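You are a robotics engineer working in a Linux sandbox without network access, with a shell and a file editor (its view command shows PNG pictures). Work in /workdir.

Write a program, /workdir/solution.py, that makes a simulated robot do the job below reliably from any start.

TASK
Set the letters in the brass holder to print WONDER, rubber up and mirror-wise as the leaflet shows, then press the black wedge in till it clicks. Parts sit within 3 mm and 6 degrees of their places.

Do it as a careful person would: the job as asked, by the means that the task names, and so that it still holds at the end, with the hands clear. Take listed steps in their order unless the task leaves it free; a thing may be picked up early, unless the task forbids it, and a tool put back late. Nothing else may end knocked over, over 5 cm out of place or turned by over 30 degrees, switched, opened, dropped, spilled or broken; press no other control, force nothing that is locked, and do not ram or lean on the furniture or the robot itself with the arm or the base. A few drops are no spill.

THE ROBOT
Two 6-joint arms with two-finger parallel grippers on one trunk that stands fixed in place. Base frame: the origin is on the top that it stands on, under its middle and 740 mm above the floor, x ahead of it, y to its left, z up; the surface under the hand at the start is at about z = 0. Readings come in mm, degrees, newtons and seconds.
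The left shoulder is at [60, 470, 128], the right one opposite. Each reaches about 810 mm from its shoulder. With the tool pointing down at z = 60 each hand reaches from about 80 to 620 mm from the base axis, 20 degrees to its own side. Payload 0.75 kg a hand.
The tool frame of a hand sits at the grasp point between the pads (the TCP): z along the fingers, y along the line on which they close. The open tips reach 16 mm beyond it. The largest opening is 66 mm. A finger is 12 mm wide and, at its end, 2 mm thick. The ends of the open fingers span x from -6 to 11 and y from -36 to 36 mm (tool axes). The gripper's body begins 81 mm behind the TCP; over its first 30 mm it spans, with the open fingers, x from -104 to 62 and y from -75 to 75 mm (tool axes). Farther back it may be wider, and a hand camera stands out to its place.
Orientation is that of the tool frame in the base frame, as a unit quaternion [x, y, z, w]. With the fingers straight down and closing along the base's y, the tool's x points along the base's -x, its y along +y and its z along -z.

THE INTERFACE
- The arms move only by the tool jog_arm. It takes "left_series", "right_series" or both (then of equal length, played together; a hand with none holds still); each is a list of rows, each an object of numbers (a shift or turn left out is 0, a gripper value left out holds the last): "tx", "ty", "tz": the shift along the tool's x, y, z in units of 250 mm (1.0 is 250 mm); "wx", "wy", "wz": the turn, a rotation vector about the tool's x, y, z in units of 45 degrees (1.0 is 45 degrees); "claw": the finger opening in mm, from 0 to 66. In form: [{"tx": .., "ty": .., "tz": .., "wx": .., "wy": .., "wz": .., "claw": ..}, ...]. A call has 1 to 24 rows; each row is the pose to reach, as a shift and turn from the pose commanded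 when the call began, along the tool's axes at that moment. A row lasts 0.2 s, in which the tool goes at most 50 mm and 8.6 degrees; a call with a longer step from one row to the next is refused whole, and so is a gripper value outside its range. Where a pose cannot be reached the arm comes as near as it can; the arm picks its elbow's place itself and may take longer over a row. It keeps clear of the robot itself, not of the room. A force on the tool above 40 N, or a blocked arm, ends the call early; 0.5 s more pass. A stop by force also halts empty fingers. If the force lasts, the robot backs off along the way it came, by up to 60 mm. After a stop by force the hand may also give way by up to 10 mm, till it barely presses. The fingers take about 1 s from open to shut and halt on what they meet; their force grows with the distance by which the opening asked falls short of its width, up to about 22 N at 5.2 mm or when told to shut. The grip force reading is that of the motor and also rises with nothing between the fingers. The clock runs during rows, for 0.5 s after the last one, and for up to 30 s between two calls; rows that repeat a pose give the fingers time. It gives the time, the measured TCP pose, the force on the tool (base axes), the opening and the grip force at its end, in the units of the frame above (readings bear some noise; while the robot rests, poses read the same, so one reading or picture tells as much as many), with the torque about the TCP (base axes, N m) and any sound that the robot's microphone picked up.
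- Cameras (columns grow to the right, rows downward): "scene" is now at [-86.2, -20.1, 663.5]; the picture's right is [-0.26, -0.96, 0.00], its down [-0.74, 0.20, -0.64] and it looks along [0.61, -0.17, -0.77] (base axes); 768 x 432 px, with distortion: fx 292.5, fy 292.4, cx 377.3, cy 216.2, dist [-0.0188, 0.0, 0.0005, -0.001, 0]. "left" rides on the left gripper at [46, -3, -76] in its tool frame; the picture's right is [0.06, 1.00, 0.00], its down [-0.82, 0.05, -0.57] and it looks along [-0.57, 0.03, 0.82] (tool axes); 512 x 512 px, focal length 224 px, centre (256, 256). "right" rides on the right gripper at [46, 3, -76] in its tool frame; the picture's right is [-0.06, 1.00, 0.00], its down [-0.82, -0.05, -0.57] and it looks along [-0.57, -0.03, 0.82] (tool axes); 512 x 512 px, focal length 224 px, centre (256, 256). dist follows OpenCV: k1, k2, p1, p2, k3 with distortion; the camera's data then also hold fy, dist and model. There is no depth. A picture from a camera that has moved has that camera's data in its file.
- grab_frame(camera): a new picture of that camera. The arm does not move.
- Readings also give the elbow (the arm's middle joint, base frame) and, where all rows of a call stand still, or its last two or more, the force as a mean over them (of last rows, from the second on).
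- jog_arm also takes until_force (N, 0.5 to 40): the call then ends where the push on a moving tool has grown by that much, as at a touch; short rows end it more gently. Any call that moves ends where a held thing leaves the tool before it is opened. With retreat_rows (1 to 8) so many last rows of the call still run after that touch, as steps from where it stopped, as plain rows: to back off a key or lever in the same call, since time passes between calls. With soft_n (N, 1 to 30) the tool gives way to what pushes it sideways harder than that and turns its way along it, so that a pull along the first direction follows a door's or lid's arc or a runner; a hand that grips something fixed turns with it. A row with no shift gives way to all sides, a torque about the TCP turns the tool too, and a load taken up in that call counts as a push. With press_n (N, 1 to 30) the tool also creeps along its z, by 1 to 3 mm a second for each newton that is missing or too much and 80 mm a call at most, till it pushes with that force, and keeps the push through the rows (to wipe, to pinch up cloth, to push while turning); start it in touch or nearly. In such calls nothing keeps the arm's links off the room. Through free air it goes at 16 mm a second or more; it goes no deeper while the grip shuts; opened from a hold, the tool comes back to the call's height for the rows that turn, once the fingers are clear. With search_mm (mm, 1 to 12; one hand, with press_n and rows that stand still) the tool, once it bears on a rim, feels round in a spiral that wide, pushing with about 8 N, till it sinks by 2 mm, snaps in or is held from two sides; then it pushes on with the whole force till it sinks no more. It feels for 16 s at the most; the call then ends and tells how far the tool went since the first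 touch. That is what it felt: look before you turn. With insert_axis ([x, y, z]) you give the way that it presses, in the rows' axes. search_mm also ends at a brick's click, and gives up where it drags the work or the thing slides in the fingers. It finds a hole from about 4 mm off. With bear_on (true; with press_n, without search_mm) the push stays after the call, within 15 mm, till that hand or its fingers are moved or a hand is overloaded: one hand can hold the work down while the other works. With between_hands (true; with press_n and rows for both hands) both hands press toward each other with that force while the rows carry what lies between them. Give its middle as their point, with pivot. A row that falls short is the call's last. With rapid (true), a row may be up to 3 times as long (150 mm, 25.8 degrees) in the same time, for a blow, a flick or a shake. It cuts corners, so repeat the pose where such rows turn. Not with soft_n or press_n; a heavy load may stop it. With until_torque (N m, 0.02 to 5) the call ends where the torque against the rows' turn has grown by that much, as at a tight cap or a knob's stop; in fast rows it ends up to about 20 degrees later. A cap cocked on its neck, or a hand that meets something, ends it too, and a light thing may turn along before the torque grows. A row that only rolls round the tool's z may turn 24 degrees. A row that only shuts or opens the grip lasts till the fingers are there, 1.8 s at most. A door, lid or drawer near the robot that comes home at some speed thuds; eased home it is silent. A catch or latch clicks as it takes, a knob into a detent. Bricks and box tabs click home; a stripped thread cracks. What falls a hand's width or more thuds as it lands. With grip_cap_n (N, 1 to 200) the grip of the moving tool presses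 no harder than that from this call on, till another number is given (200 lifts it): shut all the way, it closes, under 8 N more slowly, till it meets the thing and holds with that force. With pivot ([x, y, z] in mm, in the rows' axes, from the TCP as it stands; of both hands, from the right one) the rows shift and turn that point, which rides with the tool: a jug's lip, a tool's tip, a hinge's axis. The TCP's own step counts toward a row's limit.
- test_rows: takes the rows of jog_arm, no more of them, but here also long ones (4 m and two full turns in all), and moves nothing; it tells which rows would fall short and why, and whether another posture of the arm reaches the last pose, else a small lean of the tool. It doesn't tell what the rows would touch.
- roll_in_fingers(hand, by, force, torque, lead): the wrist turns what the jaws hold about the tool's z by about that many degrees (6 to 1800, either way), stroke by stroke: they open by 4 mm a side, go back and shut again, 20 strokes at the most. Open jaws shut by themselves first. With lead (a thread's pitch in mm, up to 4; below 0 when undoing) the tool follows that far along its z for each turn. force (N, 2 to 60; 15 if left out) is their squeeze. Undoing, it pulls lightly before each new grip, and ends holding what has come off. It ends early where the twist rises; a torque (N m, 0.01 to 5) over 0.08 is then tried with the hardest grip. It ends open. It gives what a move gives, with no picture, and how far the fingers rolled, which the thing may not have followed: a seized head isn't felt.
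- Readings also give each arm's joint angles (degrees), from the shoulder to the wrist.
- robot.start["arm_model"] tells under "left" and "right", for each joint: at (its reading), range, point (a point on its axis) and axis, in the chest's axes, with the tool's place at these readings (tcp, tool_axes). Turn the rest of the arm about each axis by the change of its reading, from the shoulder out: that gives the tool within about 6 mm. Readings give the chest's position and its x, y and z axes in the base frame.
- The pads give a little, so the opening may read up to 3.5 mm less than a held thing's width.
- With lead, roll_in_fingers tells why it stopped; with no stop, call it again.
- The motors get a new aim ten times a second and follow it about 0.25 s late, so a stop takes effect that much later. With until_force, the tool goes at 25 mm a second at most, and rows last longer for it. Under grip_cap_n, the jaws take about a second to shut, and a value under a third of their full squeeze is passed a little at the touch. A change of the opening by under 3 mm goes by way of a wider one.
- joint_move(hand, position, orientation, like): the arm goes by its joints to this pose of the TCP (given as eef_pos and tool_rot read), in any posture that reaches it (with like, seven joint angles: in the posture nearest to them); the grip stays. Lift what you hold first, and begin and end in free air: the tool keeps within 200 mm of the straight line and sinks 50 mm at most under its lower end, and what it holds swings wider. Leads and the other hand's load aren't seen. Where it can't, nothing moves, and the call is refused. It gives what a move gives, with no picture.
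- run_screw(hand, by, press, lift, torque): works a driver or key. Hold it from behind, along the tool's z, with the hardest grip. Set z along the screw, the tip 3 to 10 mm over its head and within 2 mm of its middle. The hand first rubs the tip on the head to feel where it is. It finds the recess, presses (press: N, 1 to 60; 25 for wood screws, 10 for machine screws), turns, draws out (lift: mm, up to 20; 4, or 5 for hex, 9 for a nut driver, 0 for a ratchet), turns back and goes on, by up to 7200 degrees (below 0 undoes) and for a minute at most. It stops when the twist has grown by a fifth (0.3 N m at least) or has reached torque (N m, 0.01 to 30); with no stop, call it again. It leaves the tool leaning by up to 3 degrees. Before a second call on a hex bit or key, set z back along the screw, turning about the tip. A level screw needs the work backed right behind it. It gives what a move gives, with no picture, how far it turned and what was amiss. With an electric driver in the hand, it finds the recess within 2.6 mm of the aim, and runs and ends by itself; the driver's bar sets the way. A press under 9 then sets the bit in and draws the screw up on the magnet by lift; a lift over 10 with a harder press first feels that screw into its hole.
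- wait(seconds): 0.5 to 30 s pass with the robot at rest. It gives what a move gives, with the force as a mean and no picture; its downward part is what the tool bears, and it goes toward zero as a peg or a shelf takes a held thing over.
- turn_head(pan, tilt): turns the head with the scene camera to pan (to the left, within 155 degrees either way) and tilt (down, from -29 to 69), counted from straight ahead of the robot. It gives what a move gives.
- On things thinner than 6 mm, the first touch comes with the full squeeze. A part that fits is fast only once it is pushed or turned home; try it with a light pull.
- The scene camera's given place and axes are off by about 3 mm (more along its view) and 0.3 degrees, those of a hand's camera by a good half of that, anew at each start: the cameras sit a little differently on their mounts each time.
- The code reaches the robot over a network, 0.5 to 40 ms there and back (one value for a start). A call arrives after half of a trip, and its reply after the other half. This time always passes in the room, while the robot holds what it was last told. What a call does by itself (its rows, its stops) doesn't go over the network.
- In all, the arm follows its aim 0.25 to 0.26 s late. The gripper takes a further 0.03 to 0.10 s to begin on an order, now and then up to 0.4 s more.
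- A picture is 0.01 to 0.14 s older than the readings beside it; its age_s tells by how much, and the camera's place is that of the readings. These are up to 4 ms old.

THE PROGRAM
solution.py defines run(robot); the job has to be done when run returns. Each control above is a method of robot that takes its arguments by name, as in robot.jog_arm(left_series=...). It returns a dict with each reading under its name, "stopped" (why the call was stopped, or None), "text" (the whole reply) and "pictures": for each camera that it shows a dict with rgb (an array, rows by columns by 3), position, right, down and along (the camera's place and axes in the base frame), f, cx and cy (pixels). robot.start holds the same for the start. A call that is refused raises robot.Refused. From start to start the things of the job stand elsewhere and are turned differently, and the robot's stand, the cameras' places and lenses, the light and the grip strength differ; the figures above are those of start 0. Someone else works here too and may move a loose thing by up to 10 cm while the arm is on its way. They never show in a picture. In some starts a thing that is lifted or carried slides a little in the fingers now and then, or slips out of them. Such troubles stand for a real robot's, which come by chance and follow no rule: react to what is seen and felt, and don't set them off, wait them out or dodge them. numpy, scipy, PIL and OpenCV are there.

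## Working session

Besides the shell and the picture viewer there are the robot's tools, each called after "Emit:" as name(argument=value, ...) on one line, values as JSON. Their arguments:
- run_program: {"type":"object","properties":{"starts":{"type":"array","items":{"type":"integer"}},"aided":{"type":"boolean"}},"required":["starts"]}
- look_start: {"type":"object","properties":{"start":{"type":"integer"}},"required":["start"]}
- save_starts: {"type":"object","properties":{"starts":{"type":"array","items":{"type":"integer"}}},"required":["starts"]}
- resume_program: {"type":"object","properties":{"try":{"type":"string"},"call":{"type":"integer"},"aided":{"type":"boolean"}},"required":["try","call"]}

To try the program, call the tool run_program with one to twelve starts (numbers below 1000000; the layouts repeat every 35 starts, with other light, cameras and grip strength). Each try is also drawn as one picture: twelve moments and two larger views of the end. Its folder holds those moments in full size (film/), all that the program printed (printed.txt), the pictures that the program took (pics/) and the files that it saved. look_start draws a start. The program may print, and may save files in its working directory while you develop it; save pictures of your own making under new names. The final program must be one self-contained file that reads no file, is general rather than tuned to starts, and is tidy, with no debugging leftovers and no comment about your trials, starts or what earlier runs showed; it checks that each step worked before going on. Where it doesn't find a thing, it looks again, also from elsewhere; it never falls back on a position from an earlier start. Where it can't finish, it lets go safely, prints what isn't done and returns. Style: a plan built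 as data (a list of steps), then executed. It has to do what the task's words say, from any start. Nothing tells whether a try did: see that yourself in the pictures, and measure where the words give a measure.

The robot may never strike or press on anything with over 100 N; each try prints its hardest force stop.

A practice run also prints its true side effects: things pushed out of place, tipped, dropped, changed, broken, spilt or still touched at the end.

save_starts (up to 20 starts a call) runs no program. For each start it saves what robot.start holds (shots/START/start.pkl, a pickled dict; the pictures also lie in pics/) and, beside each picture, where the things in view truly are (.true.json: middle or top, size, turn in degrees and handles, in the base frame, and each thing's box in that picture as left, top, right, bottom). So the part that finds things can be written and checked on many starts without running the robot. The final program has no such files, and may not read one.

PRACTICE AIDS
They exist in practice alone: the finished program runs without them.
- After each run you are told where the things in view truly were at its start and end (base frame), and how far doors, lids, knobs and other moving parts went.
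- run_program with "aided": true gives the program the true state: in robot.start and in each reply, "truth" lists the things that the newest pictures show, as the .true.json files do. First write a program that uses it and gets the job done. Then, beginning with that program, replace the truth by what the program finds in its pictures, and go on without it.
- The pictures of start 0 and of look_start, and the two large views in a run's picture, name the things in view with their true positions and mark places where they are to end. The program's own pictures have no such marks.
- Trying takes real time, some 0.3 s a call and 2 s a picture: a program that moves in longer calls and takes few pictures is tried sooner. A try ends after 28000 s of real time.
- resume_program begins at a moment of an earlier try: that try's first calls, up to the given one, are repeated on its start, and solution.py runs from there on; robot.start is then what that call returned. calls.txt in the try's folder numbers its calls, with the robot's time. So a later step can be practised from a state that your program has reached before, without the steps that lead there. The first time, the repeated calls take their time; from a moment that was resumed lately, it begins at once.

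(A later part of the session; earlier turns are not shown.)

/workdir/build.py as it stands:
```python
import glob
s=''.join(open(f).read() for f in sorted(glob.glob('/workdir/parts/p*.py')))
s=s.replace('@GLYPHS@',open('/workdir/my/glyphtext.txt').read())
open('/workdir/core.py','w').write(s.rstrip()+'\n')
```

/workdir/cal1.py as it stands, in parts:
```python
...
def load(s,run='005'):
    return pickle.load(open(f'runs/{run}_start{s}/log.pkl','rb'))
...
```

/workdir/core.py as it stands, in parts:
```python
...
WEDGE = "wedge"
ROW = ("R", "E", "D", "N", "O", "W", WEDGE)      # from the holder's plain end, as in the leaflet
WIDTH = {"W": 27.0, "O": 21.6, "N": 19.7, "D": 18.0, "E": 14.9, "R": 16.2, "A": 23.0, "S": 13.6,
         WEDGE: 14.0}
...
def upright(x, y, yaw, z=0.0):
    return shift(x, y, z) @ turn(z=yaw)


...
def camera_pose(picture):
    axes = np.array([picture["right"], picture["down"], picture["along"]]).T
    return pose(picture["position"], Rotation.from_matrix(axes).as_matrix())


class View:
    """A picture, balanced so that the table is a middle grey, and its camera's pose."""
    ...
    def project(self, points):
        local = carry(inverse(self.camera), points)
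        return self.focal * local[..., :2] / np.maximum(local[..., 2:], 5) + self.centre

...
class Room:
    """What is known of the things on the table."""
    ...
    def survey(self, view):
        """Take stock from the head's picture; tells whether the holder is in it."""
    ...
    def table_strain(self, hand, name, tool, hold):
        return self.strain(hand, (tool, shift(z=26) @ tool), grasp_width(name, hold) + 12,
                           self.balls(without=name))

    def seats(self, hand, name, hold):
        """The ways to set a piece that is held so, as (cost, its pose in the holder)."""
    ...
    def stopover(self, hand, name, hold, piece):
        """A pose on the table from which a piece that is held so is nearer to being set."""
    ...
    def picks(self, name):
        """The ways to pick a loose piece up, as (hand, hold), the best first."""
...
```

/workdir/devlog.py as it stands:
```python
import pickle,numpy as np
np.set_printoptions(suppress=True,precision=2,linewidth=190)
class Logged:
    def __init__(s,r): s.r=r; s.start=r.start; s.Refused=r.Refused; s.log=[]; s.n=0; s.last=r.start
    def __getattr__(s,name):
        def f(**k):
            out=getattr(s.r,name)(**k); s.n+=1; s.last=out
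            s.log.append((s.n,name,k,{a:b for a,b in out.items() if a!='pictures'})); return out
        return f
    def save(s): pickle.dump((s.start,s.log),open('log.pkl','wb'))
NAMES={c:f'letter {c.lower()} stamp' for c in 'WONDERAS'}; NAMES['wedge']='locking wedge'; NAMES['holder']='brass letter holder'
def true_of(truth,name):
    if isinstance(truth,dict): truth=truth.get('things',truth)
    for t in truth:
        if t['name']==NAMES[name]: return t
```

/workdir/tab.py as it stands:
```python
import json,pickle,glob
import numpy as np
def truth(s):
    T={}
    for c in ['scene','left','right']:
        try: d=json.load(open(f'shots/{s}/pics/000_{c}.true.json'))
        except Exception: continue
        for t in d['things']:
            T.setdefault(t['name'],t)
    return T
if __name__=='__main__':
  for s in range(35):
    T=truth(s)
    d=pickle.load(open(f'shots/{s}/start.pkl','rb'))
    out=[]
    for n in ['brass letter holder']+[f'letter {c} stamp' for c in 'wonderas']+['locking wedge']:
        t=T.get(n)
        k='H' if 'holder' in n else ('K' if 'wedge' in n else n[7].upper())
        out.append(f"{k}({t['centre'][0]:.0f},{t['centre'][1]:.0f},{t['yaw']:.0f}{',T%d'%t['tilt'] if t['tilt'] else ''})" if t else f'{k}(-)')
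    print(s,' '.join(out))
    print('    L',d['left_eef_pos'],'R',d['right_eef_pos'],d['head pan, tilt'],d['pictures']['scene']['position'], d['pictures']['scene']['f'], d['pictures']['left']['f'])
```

View /workdir/my/m1.png

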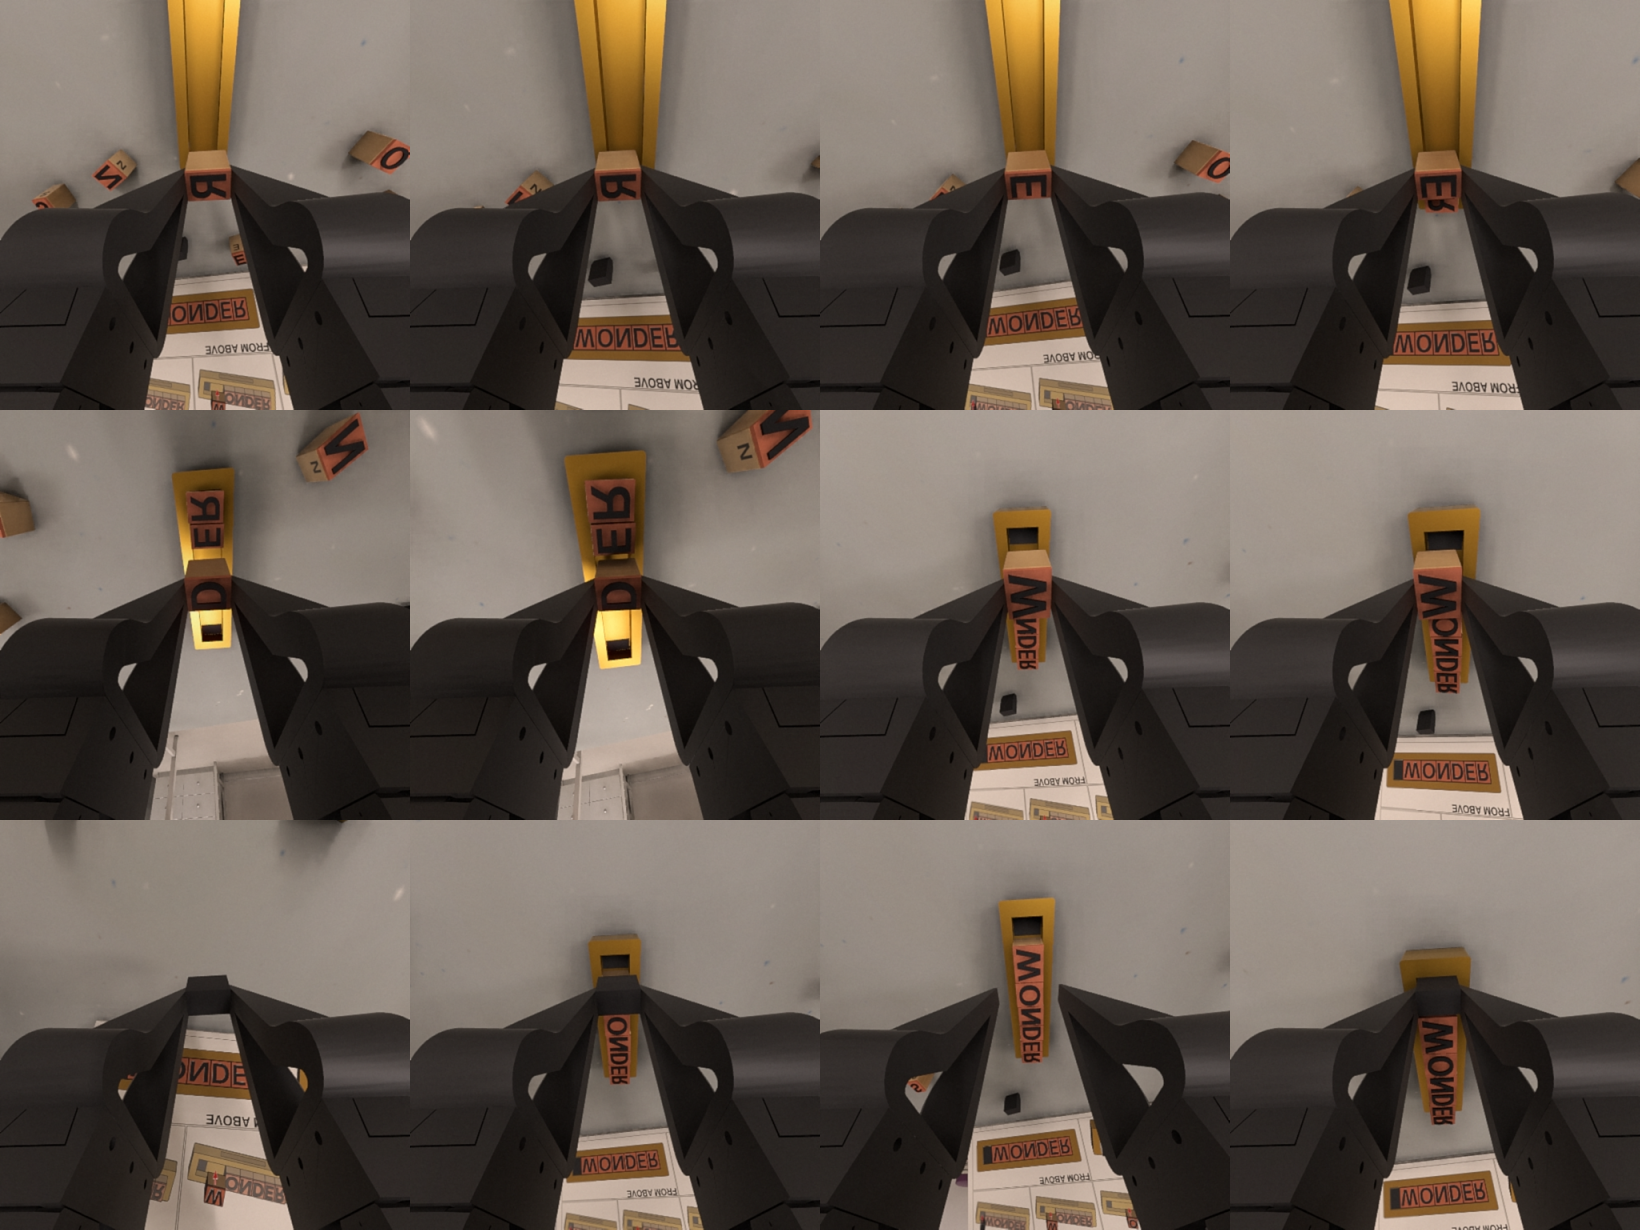

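```bash
cd /workdir && python3 build.py && python3 tab.py | grep '^    L' | cut -c1-110 | awk '{print NR-1, $0}' | head -35 | cut -c1-90 && cat > v3.py <<'EOF'
import pickle,time,sys
from core import *
from tab import truth
from devlog import NAMES
def room_of(s):
    p=pickle.load(open(f'shots/{s}/start.pkl','rb'))['pictures']['scene']
    v=View(p,camera_pose(p)); r=Room(); r.survey(v); T=truth(s); r.spots=[]
    h=T[NAMES['holder']]; r.holder=upright(*h['centre'][:2],h['yaw'])
    r.pieces={n:upright(*T[NAMES[n]]['centre'][:2],T[NAMES[n]]['yaw']) for n in WIDTH if NAMES[n] in T}
    return r
def pitch(hold): return np.degrees(np.arcsin(hold[2,0]))
if __name__=='__main__':
  for s in (map(int,sys.argv[1:]) if sys.argv[1:] else range(35)):
    r=room_of(s); out=[]; t0=time.time()
    for name in ROW:
        o=name[0]+':'
        for k in range(4):
            p=r.picks(name)
            if not p: o+='NOPICK'; break
            hand,hold=p[0]; c=r.table_strain(hand,name,r.pieces[name]@hold,hold)
            o+='%s%d(%.1f'%(hand[0],pitch(hold),c)
            se=r.seats(hand,name,hold)
            if se: o+=',%.1f)'%min(c for c,_ in se); break
            g=r.stopover(hand,name,hold,r.pieces[name])
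            if g is None: o+=')NOSTOP'; break
            o+=')>[%d,%d]'%tuple(g[:2,3]); r.pieces[name]=g
        del r.pieces[name]; r.row.append(name); out.append(o)
    print(s,' '.join(out),'%.0fs'%(time.time()-t0))
EOF
python3 v3.py
```

```text
0     L [288.9, -9.2, 212.6] R [395.6, -469.7, 205.4] [-15.2, 50.5] [-86.2 -20.1 663.5] 29
1     L [395.7, 470.0, 256.5] R [248.1, -375.5, 264.0] [-2.2, 50.0] [-83.1  -2.9 664.1] 30
2     L [396.4, 469.9, 258.6] R [343.0, -427.2, 264.6] [-13.9, 54.1] [-89.1 -17.5 658.7] 3
3     L [395.0, 469.9, 203.1] R [314.8, -350.2, 321.5] [-20.2, 60.1] [-97.4 -23.1 651.5] 3
4     L [396.4, 470.0, 262.9] R [274.7, -359.3, 268.0] [-16.7, 53.9] [-89.8 -21.1 659.1] 2
5     L [345.1, 67.7, 213.2] R [367.4, -197.3, 214.5] [-12.1, 60.9] [-95.8 -13.8 650.5] 28
6     L [395.1, 469.7, 203.0] R [290.9, -379.6, 338.5] [-13.4, 58.2] [-93.3 -15.9 653.7] 3
7     L [335.1, 109.2, 214.0] R [355.2, -219.5, 214.8] [-38.5, 65.3] [-112.8  -37.6  645.6
8     L [395.4, 469.2, 203.2] R [333.6, -389.0, 310.7] [-17.7, 53.2] [-89.6 -22.4 659.9] 3
9     L [288.4, -0.5, 212.9] R [292.6, -410.1, 321.5] [-26.5, 57.9] [-98.2 -30.8 654.1] 34
10     L [396.8, 469.6, 277.1] R [314.7, -420.9, 282.5] [-23.5, 52.1] [-91.2 -29.9 661.3] 
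11     L [288.0, 4.2, 212.8] R [366.1, -466.1, 252.0] [-3.9, 54.1] [-87.2  -5.  658.7] 313
12     L [351.0, 34.4, 212.7] R [321.6, -266.8, 287.2] [-36.9, 64.0] [-110.5  -37.2  647.1
13     L [344.2, 75.8, 248.7] R [296.5, -191.5, 267.7] [-15.8, 55.8] [-91.4 -19.5 656.7] 3
14     L [396.6, 470.0, 286.7] R [306.8, -472.5, 292.7] [-2.8, 53.7] [-86.6  -3.6 659.3] 3
15     L [339.0, 97.2, 249.9] R [358.5, -212.3, 214.8] [-8.1, 61.6] [-95.8  -9.2 649.8] 32
16     L [396.4, 469.6, 276.4] R [297.6, -462.6, 282.1] [-25.9, 64.8] [-105.2  -26.7  646.
17     L [287.7, 6.0, 213.2] R [332.6, -400.2, 320.0] [-29.1, 54.6] [-96.6 -35.3 658.2] 33
18     L [395.8, 469.4, 203.8] R [395.1, -470.6, 203.1] [-38.1, 60.3] [-107.8  -40.9  651.
19     L [288.3, -3.6, 212.6] R [292.4, -299.4, 316.3] [-24.3, 64.0] [-103.6  -25.5  647. 
20     L [287.9, 14.2, 212.6] R [294.0, -297.2, 320.7] [1.4, 68.3] [-103.5    1.4  642.7] 
21     L [350.3, 42.6, 212.7] R [359.8, -334.1, 281.5] [-34.6, 53.9] [-99.6 -41.5 659. ] 3
22     L [288.9, -8.7, 212.9] R [290.0, -301.6, 341.1] [-21.2, 55.4] [-93.2 -25.9 657.1] 3
23     L [339.6, 94.2, 242.8] R [291.4, -199.9, 291.6] [-21.4, 54.3] [-92.1 -26.6 658.5] 3
24     L [395.9, 470.7, 231.8] R [292.5, -421.1, 236.9] [-28.2, 55.0] [-96.5 -34.1 657.7] 
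25     L [395.6, 469.6, 203.5] R [327.7, -452.3, 318.8] [-21.7, 56.4] [-94.3 -26.2 655.9] 
26     L [288.8, -7.3, 213.0] R [327.2, -308.1, 273.0] [0.8, 51.4] [-84.3   1.  662.3] 321
27     L [395.2, 470.5, 203.1] R [290.2, -301.9, 334.9] [-18.6, 57.8] [-94.4 -22.  654.3] 
28     L [395.8, 470.6, 203.1] R [395.5, -471.2, 203.4] [-40.4, 64.8] [-113.6  -39.4  646.
29     L [340.6, 91.5, 247.4] R [336.6, -247.5, 260.9] [-14.4, 62.5] [-98.2 -15.9 648.7] 2
30     L [288.0, -8.1, 212.8] R [349.1, -436.2, 264.7] [-19.4, 68.6] [-107.   -18.6  642.3
31     L [395.2, 469.5, 203.0] R [395.4, -469.7, 203.7] [-46.1, 54.7] [-109.8  -52.1  658.
32     L [395.9, 469.7, 236.4] R [348.4, -479.5, 242.5] [-5.6, 52.5] [-85.8  -7.3 660.8] 3
33     L [395.2, 470.8, 203.5] R [306.9, -284.7, 345.2] [-8.8, 64.4] [-99.3  -9.5 646.6] 2
34     L [288.5, 2.8, 212.8] R [309.5, -281.2, 292.6] [-18.7, 63.3] [-100.6  -20.1  647.9]
0 R:r23(0.9,0.0) E:r12(0.0,0.0) D:r0(0.0,0.0) N:r0(0.0,0.0) O:r0(0.0,0.0) W:r0(0.0,0.0) w:r0(0.0,0.3) 0s
1 R:r0(0.0,0.0) E:l0(0.5)>[230,-30]r0(0.0,0.0) D:r0(0.0,0.0) N:r0(0.0,0.0) O:r0(0.0,0.0) W:r0(0.0,0.0) w:r0(0.0,0.0) 0s
2 R:r0(0.0,0.0) E:r0(0.0,0.0) D:r0(0.0,0.0) N:r0(0.0,0.0) O:r0(0.0,0.0) W:r0(0.0,0.0) w:r0(0.0,0.0) 0s
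3 R:r0(0.0,0.0) E:r0(0.0,0.0) D:r0(0.9,0.0) N:r0(0.0,0.0) O:r0(0.0,0.0) W:r0(0.0,0.0) w:r0(0.0,0.0) 0s
4 R:r0(0.0,0.0) E:r0(0.0,0.0) D:r0(0.0,0.0) N:r0(0.0,0.0) O:r0(0.0,0.0) W:r0(1.0,0.0) w:r0(0.0,0.0) 0s
5 R:r0(0.0)>[230,-150]r24(0.0,0.9) E:l0(0.5,0.5) D:r-24(0.0,0.0) N:r-24(0.5,0.0) O:r-12(0.0,0.0) W:r-12(0.0,0.0) w:r0(0.0,0.0) 0s
6 R:r11(0.9,0.0) E:r0(1.2,0.0) D:r0(0.0,0.0) N:r0(0.7,0.0) O:r0(0.0,0.0) W:r0(0.0,0.0) w:r0(0.0,0.0) 0s
7 R:r0(0.0,0.0) E:r0(0.0,0.8) D:r0(1.2,1.2) N:l0(0.5,0.5) O:r11(0.0,0.8) W:l0(0.5,0.5) w:r24(0.1,0.5) 0s
8 R:r0(0.0,0.7) E:r0(0.0,0.7) D:r0(0.0,0.7) N:r0(0.0,0.7) O:r0(0.0,0.7) W:r0(0.2,0.0) w:l-12(0.5,0.5) 0s
9 R:r11(0.0,0.0) E:r12(0.0,0.0) D:r0(0.0,0.5) N:r0(0.0,0.0) O:r0(0.0,0.0) W:r0(0.0,0.0) w:r0(0.0,0.0) 0s
10 R:r0(0.0,0.8) E:r0(0.0,1.3) D:r11(0.0,0.0) N:r11(0.0,0.7) O:r11(0.0,0.0) W:l0(0.5)>[290,-30]r0(0.0,1.0) w:r0(0.0,0.0) 0s
11 R:r0(0.0,0.0) E:r0(0.0,0.0) D:r0(0.0,0.0) N:r0(0.0,0.0) O:r0(0.0,0.0) W:l23(0.5,0.8) w:r-24(0.1,0.0) 0s
12 R:r0(0.6,0.0) E:r0(0.0,0.0) D:r0(0.5,0.0) N:r0(0.0,0.0) O:r0(0.0,0.0) W:r-12(0.0,0.0) w:r0(0.0,0.0) 0s
13 R:r0(0.0,0.0) E:r0(0.0,0.0) D:r0(0.0,0.0) N:r0(0.0,0.0) O:r0(0.0,1.0) W:r-12(0.0,0.0) w:l0(0.7,0.5) 0s
14 R:r0(0.0,0.0) E:r0(0.0,0.0) D:r11(0.8,0.0) N:r0(0.0,0.0) O:r0(0.0,0.0) W:r0(0.0,0.0) w:r0(0.0,0.0) 0s
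15 R:r0(0.0)>[350,0]l0(0.5,0.5) E:l0(0.5,0.5) D:r0(0.0)>[320,-90]r0(0.0)>[320,-90]r0(0.0)>[320,-90]r0(0.0)>[320,-90] N:l24(0.5,0.5) O:r0(0.0)>[320,-120]l24(1.0,0.5) W:l-12(0.5,0.5) w:r0(0.0)>[290,-120]r0(0.0)>[290,-120]r0(0.0)>[290,-120]r0(0.0)>[290,-120] 2s
16 R:r0(0.0,0.0) E:r0(1.4,0.0) D:r0(0.6,0.0) N:r24(0.0)>[260,-150]r0(0.0,0.0) O:r0(0.0,0.0) W:r0(0.0,0.0) w:r0(0.0,0.0) 0s
17 R:r11(0.1,0.0) E:r0(0.0,0.0) D:r0(0.0,0.0) N:r0(0.0,0.0) O:r0(0.3,0.0) W:r0(0.0,0.0) w:l0(0.5)>[170,-30]r0(0.0,0.0) 0s
18 R:r0(1.2,0.0) E:r0(0.0,0.0) D:r0(0.1,0.0) N:r0(0.0,0.0) O:r0(0.0,0.0) W:r0(0.0,0.0) w:r24(0.1,0.0) 0s
19 R:r0(0.0,0.0) E:r0(0.0,0.0) D:r0(0.0,0.0) N:r0(0.0,0.0) O:r0(0.0,0.0) W:r-12(0.0,0.0) w:r0(0.0,0.0) 0s
20 R:r11(0.0,0.0) E:r0(0.0,0.0) D:r11(1.2,0.0) N:r0(0.0,0.0) O:r0(0.0,0.0) W:r0(0.5,0.0) w:r0(0.0,0.0) 0s
21 R:r0(0.0,0.3) E:r0(0.0,2.1) D:l0(0.5)>[200,-90]r-12(0.0,0.0) N:r11(0.0,0.7) O:r-24(0.0,0.0) W:r24(0.3,0.5) w:l11(1.4,0.5) 0s
22 R:r0(0.0,0.0) E:r0(0.0,0.0) D:r0(1.2,0.0) N:r0(0.0,0.0) O:r0(1.3,0.0) W:r0(0.0,0.0) w:r0(0.0,0.0) 0s
23 R:r24(0.8,0.4) E:l0(0.5,0.5) D:l0(0.5,0.5) N:r11(0.0,0.4) O:r-12(0.0,0.0) W:r0(0.2,0.5) w:r0(0.0,0.0) 0s
24 R:r0(0.0,0.0) E:r0(0.0,0.0) D:r0(0.0,0.0) N:r0(0.0,0.0) O:r0(0.0,0.0) W:r0(0.0,0.0) w:r0(0.0,0.0) 0s
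25 R:r0(0.0,0.0) E:r0(0.0,0.0) D:r0(0.0,0.0) N:r0(0.0,0.0) O:r0(0.0,0.0) W:r11(0.3,0.0) w:r0(0.0,0.0) 0s
26 R:r0(0.0,0.0) E:r0(0.0,0.0) D:r0(0.0,0.0) N:r0(0.6,0.0) O:r0(0.0,0.0) W:r0(0.0,0.0) w:r0(0.0,0.0) 0s
27 R:r0(0.0,0.0) E:r0(0.0,0.0) D:r0(0.0,0.0) N:r0(0.0,0.0) O:r0(0.0,0.0) W:r0(0.0,0.0) w:r-12(0.7,0.0) 0s
28 R:r-36(0.7,0.0) E:r0(0.0,0.0) D:r0(0.0,0.0) N:r0(0.0,0.0) O:r0(0.0,0.0) W:r0(0.0,0.0) w:r0(0.0,0.0) 0s
29 R:r0(0.0)>[380,-60]l-24(0.5,0.5) E:r0(0.0)>[380,-150]r0(0.0)>[380,-150]r0(0.0)>[380,-150]r0(0.0)>[380,-150] D:l0(0.5,2.0) N:r24(0.0,0.7) O:r-24(0.0,0.0) W:r11(0.0,0.8) w:r-12(0.0,0.0) 1s
30 R:r0(0.0,0.0) E:l0(0.5)>[170,-90]r0(0.0,0.0) D:r-12(0.0,0.0) N:r0(0.0,0.0) O:r0(0.5,0.0) W:r0(0.0,0.0) w:r0(0.0,0.0) 0s
31 R:r0(0.0,0.0) E:r0(0.0,0.0) D:r0(0.0,0.0) N:r0(0.0,1.1) O:r-12(0.0,0.0) W:r11(0.0,0.9) w:r34(0.9,0.0) 0s
32 R:r0(0.6,0.0) E:r-12(0.0,0.0) D:r0(0.0,0.0) N:r0(0.0,0.0) O:r0(0.0,0.0) W:r0(0.0,0.0) w:r0(0.0,0.0) 0s
33 R:r0(0.0,0.0) E:r0(1.0,0.1) D:r0(0.0,0.0) N:r0(0.0,0.0) O:r0(0.0,0.0) W:r0(1.3,0.0) w:r0(0.0,0.0) 0s
34 R:r0(0.0,0.0) E:l11(0.7)>[200,-90]r0(0.0,0.0) D:r0(0.0,0.0) N:r0(0.0,0.0) O:r0(0.0,0.0) W:r0(0.0,0.0) w:r0(0.0,0.0) 0s
```

```bash
cd /workdir && cat > v4.py <<'EOF'
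import pickle
from core import *
from tab import truth
from devlog import NAMES
for s in range(35):
    p=pickle.load(open(f'shots/{s}/start.pkl','rb'))['pictures']['scene']
    v=View(p,camera_pose(p)); T=truth(s)
    if NAMES[WEDGE] not in T: continue
    c=np.int32(v.project(np.array(T[NAMES[WEDGE]]['centre'],float))+.5)
    g=v.grey[c[1]-9:c[1]+10,c[0]-9:c[0]+10]; w=v.warmth[c[1]-2:c[1]+3,c[0]-2:c[0]+3]
    bg=cv2.medianBlur(np.uint8(np.clip(v.grey,0,255)),41)[c[1],c[0]]
    print(s,np.sort(g.ravel())[[0,12,30,50]].round(),bg,'warm %.2f %.2f'%(w.mean(),w.max()),end=' | ' if s%2==0 else '\n')
EOF
python3 v4.py
```

```text
0 [27. 33. 38. 50.] 110 warm 0.01 0.04 | 1 [26. 31. 39. 48.] 126 warm 0.00 0.02
2 [33. 36. 38. 39.] 120 warm -0.02 -0.00 | 3 [21. 30. 37. 48.] 117 warm -0.01 0.02
4 [23. 28. 34. 49.] 114 warm 0.02 0.03 | 5 [22. 28. 35. 46.] 110 warm -0.00 0.01
6 [20. 23. 32. 39.] 109 warm 0.05 0.10 | 7 [19. 22. 29. 33.] 95 warm -0.01 0.02
8 [25. 27. 33. 41.] 115 warm -0.03 -0.02 | 9 [24. 27. 30. 35.] 114 warm -0.01 -0.00
10 [28. 33. 38. 42.] 116 warm -0.02 -0.01 | 11 [26. 28. 36. 42.] 124 warm -0.00 0.01
12 [22. 26. 32. 38.] 105 warm -0.04 -0.02 | 13 [23. 28. 35. 37.] 105 warm -0.02 0.01
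14 [34. 36. 40. 43.] 125 warm -0.01 0.00 | 15 [26. 30. 37. 43.] 113 warm -0.01 0.01
16 [23. 25. 29. 35.] 105 warm 0.01 0.03 | 17 [24. 29. 32. 38.] 125 warm -0.00 0.01
18 [23. 25. 27. 34.] 97 warm -0.02 0.00 | 19 [26. 27. 31. 38.] 98 warm -0.02 -0.02
20 [32. 33. 37. 41.] 122 warm -0.01 -0.00 | 21 [33. 41. 48. 48.] 123 warm -0.01 0.00
22 [22. 24. 27. 32.] 101 warm 0.01 0.04 | 23 [26. 31. 37. 39.] 115 warm 0.00 0.03
24 [29. 32. 40. 42.] 95 warm 0.00 0.03 | 25 [25. 26. 29. 33.] 123 warm -0.02 0.00
26 [29. 32. 36. 37.] 109 warm -0.01 0.00 | 27 [27. 28. 30. 35.] 110 warm -0.01 0.01
28 [23. 27. 35. 41.] 116 warm -0.02 -0.01 | 29 [27. 30. 35. 42.] 107 warm 0.01 0.04
30 [26. 28. 35. 38.] 106 warm -0.00 0.02 | 31 [26. 29. 33. 34.] 96 warm -0.00 0.02
32 [29. 35. 41. 44.] 132 warm -0.02 -0.01 | 33 [24. 27. 31. 41.] 105 warm -0.02 0.00
34 [25. 28. 34. 43.] 110 warm 0.02 0.04 | 
```

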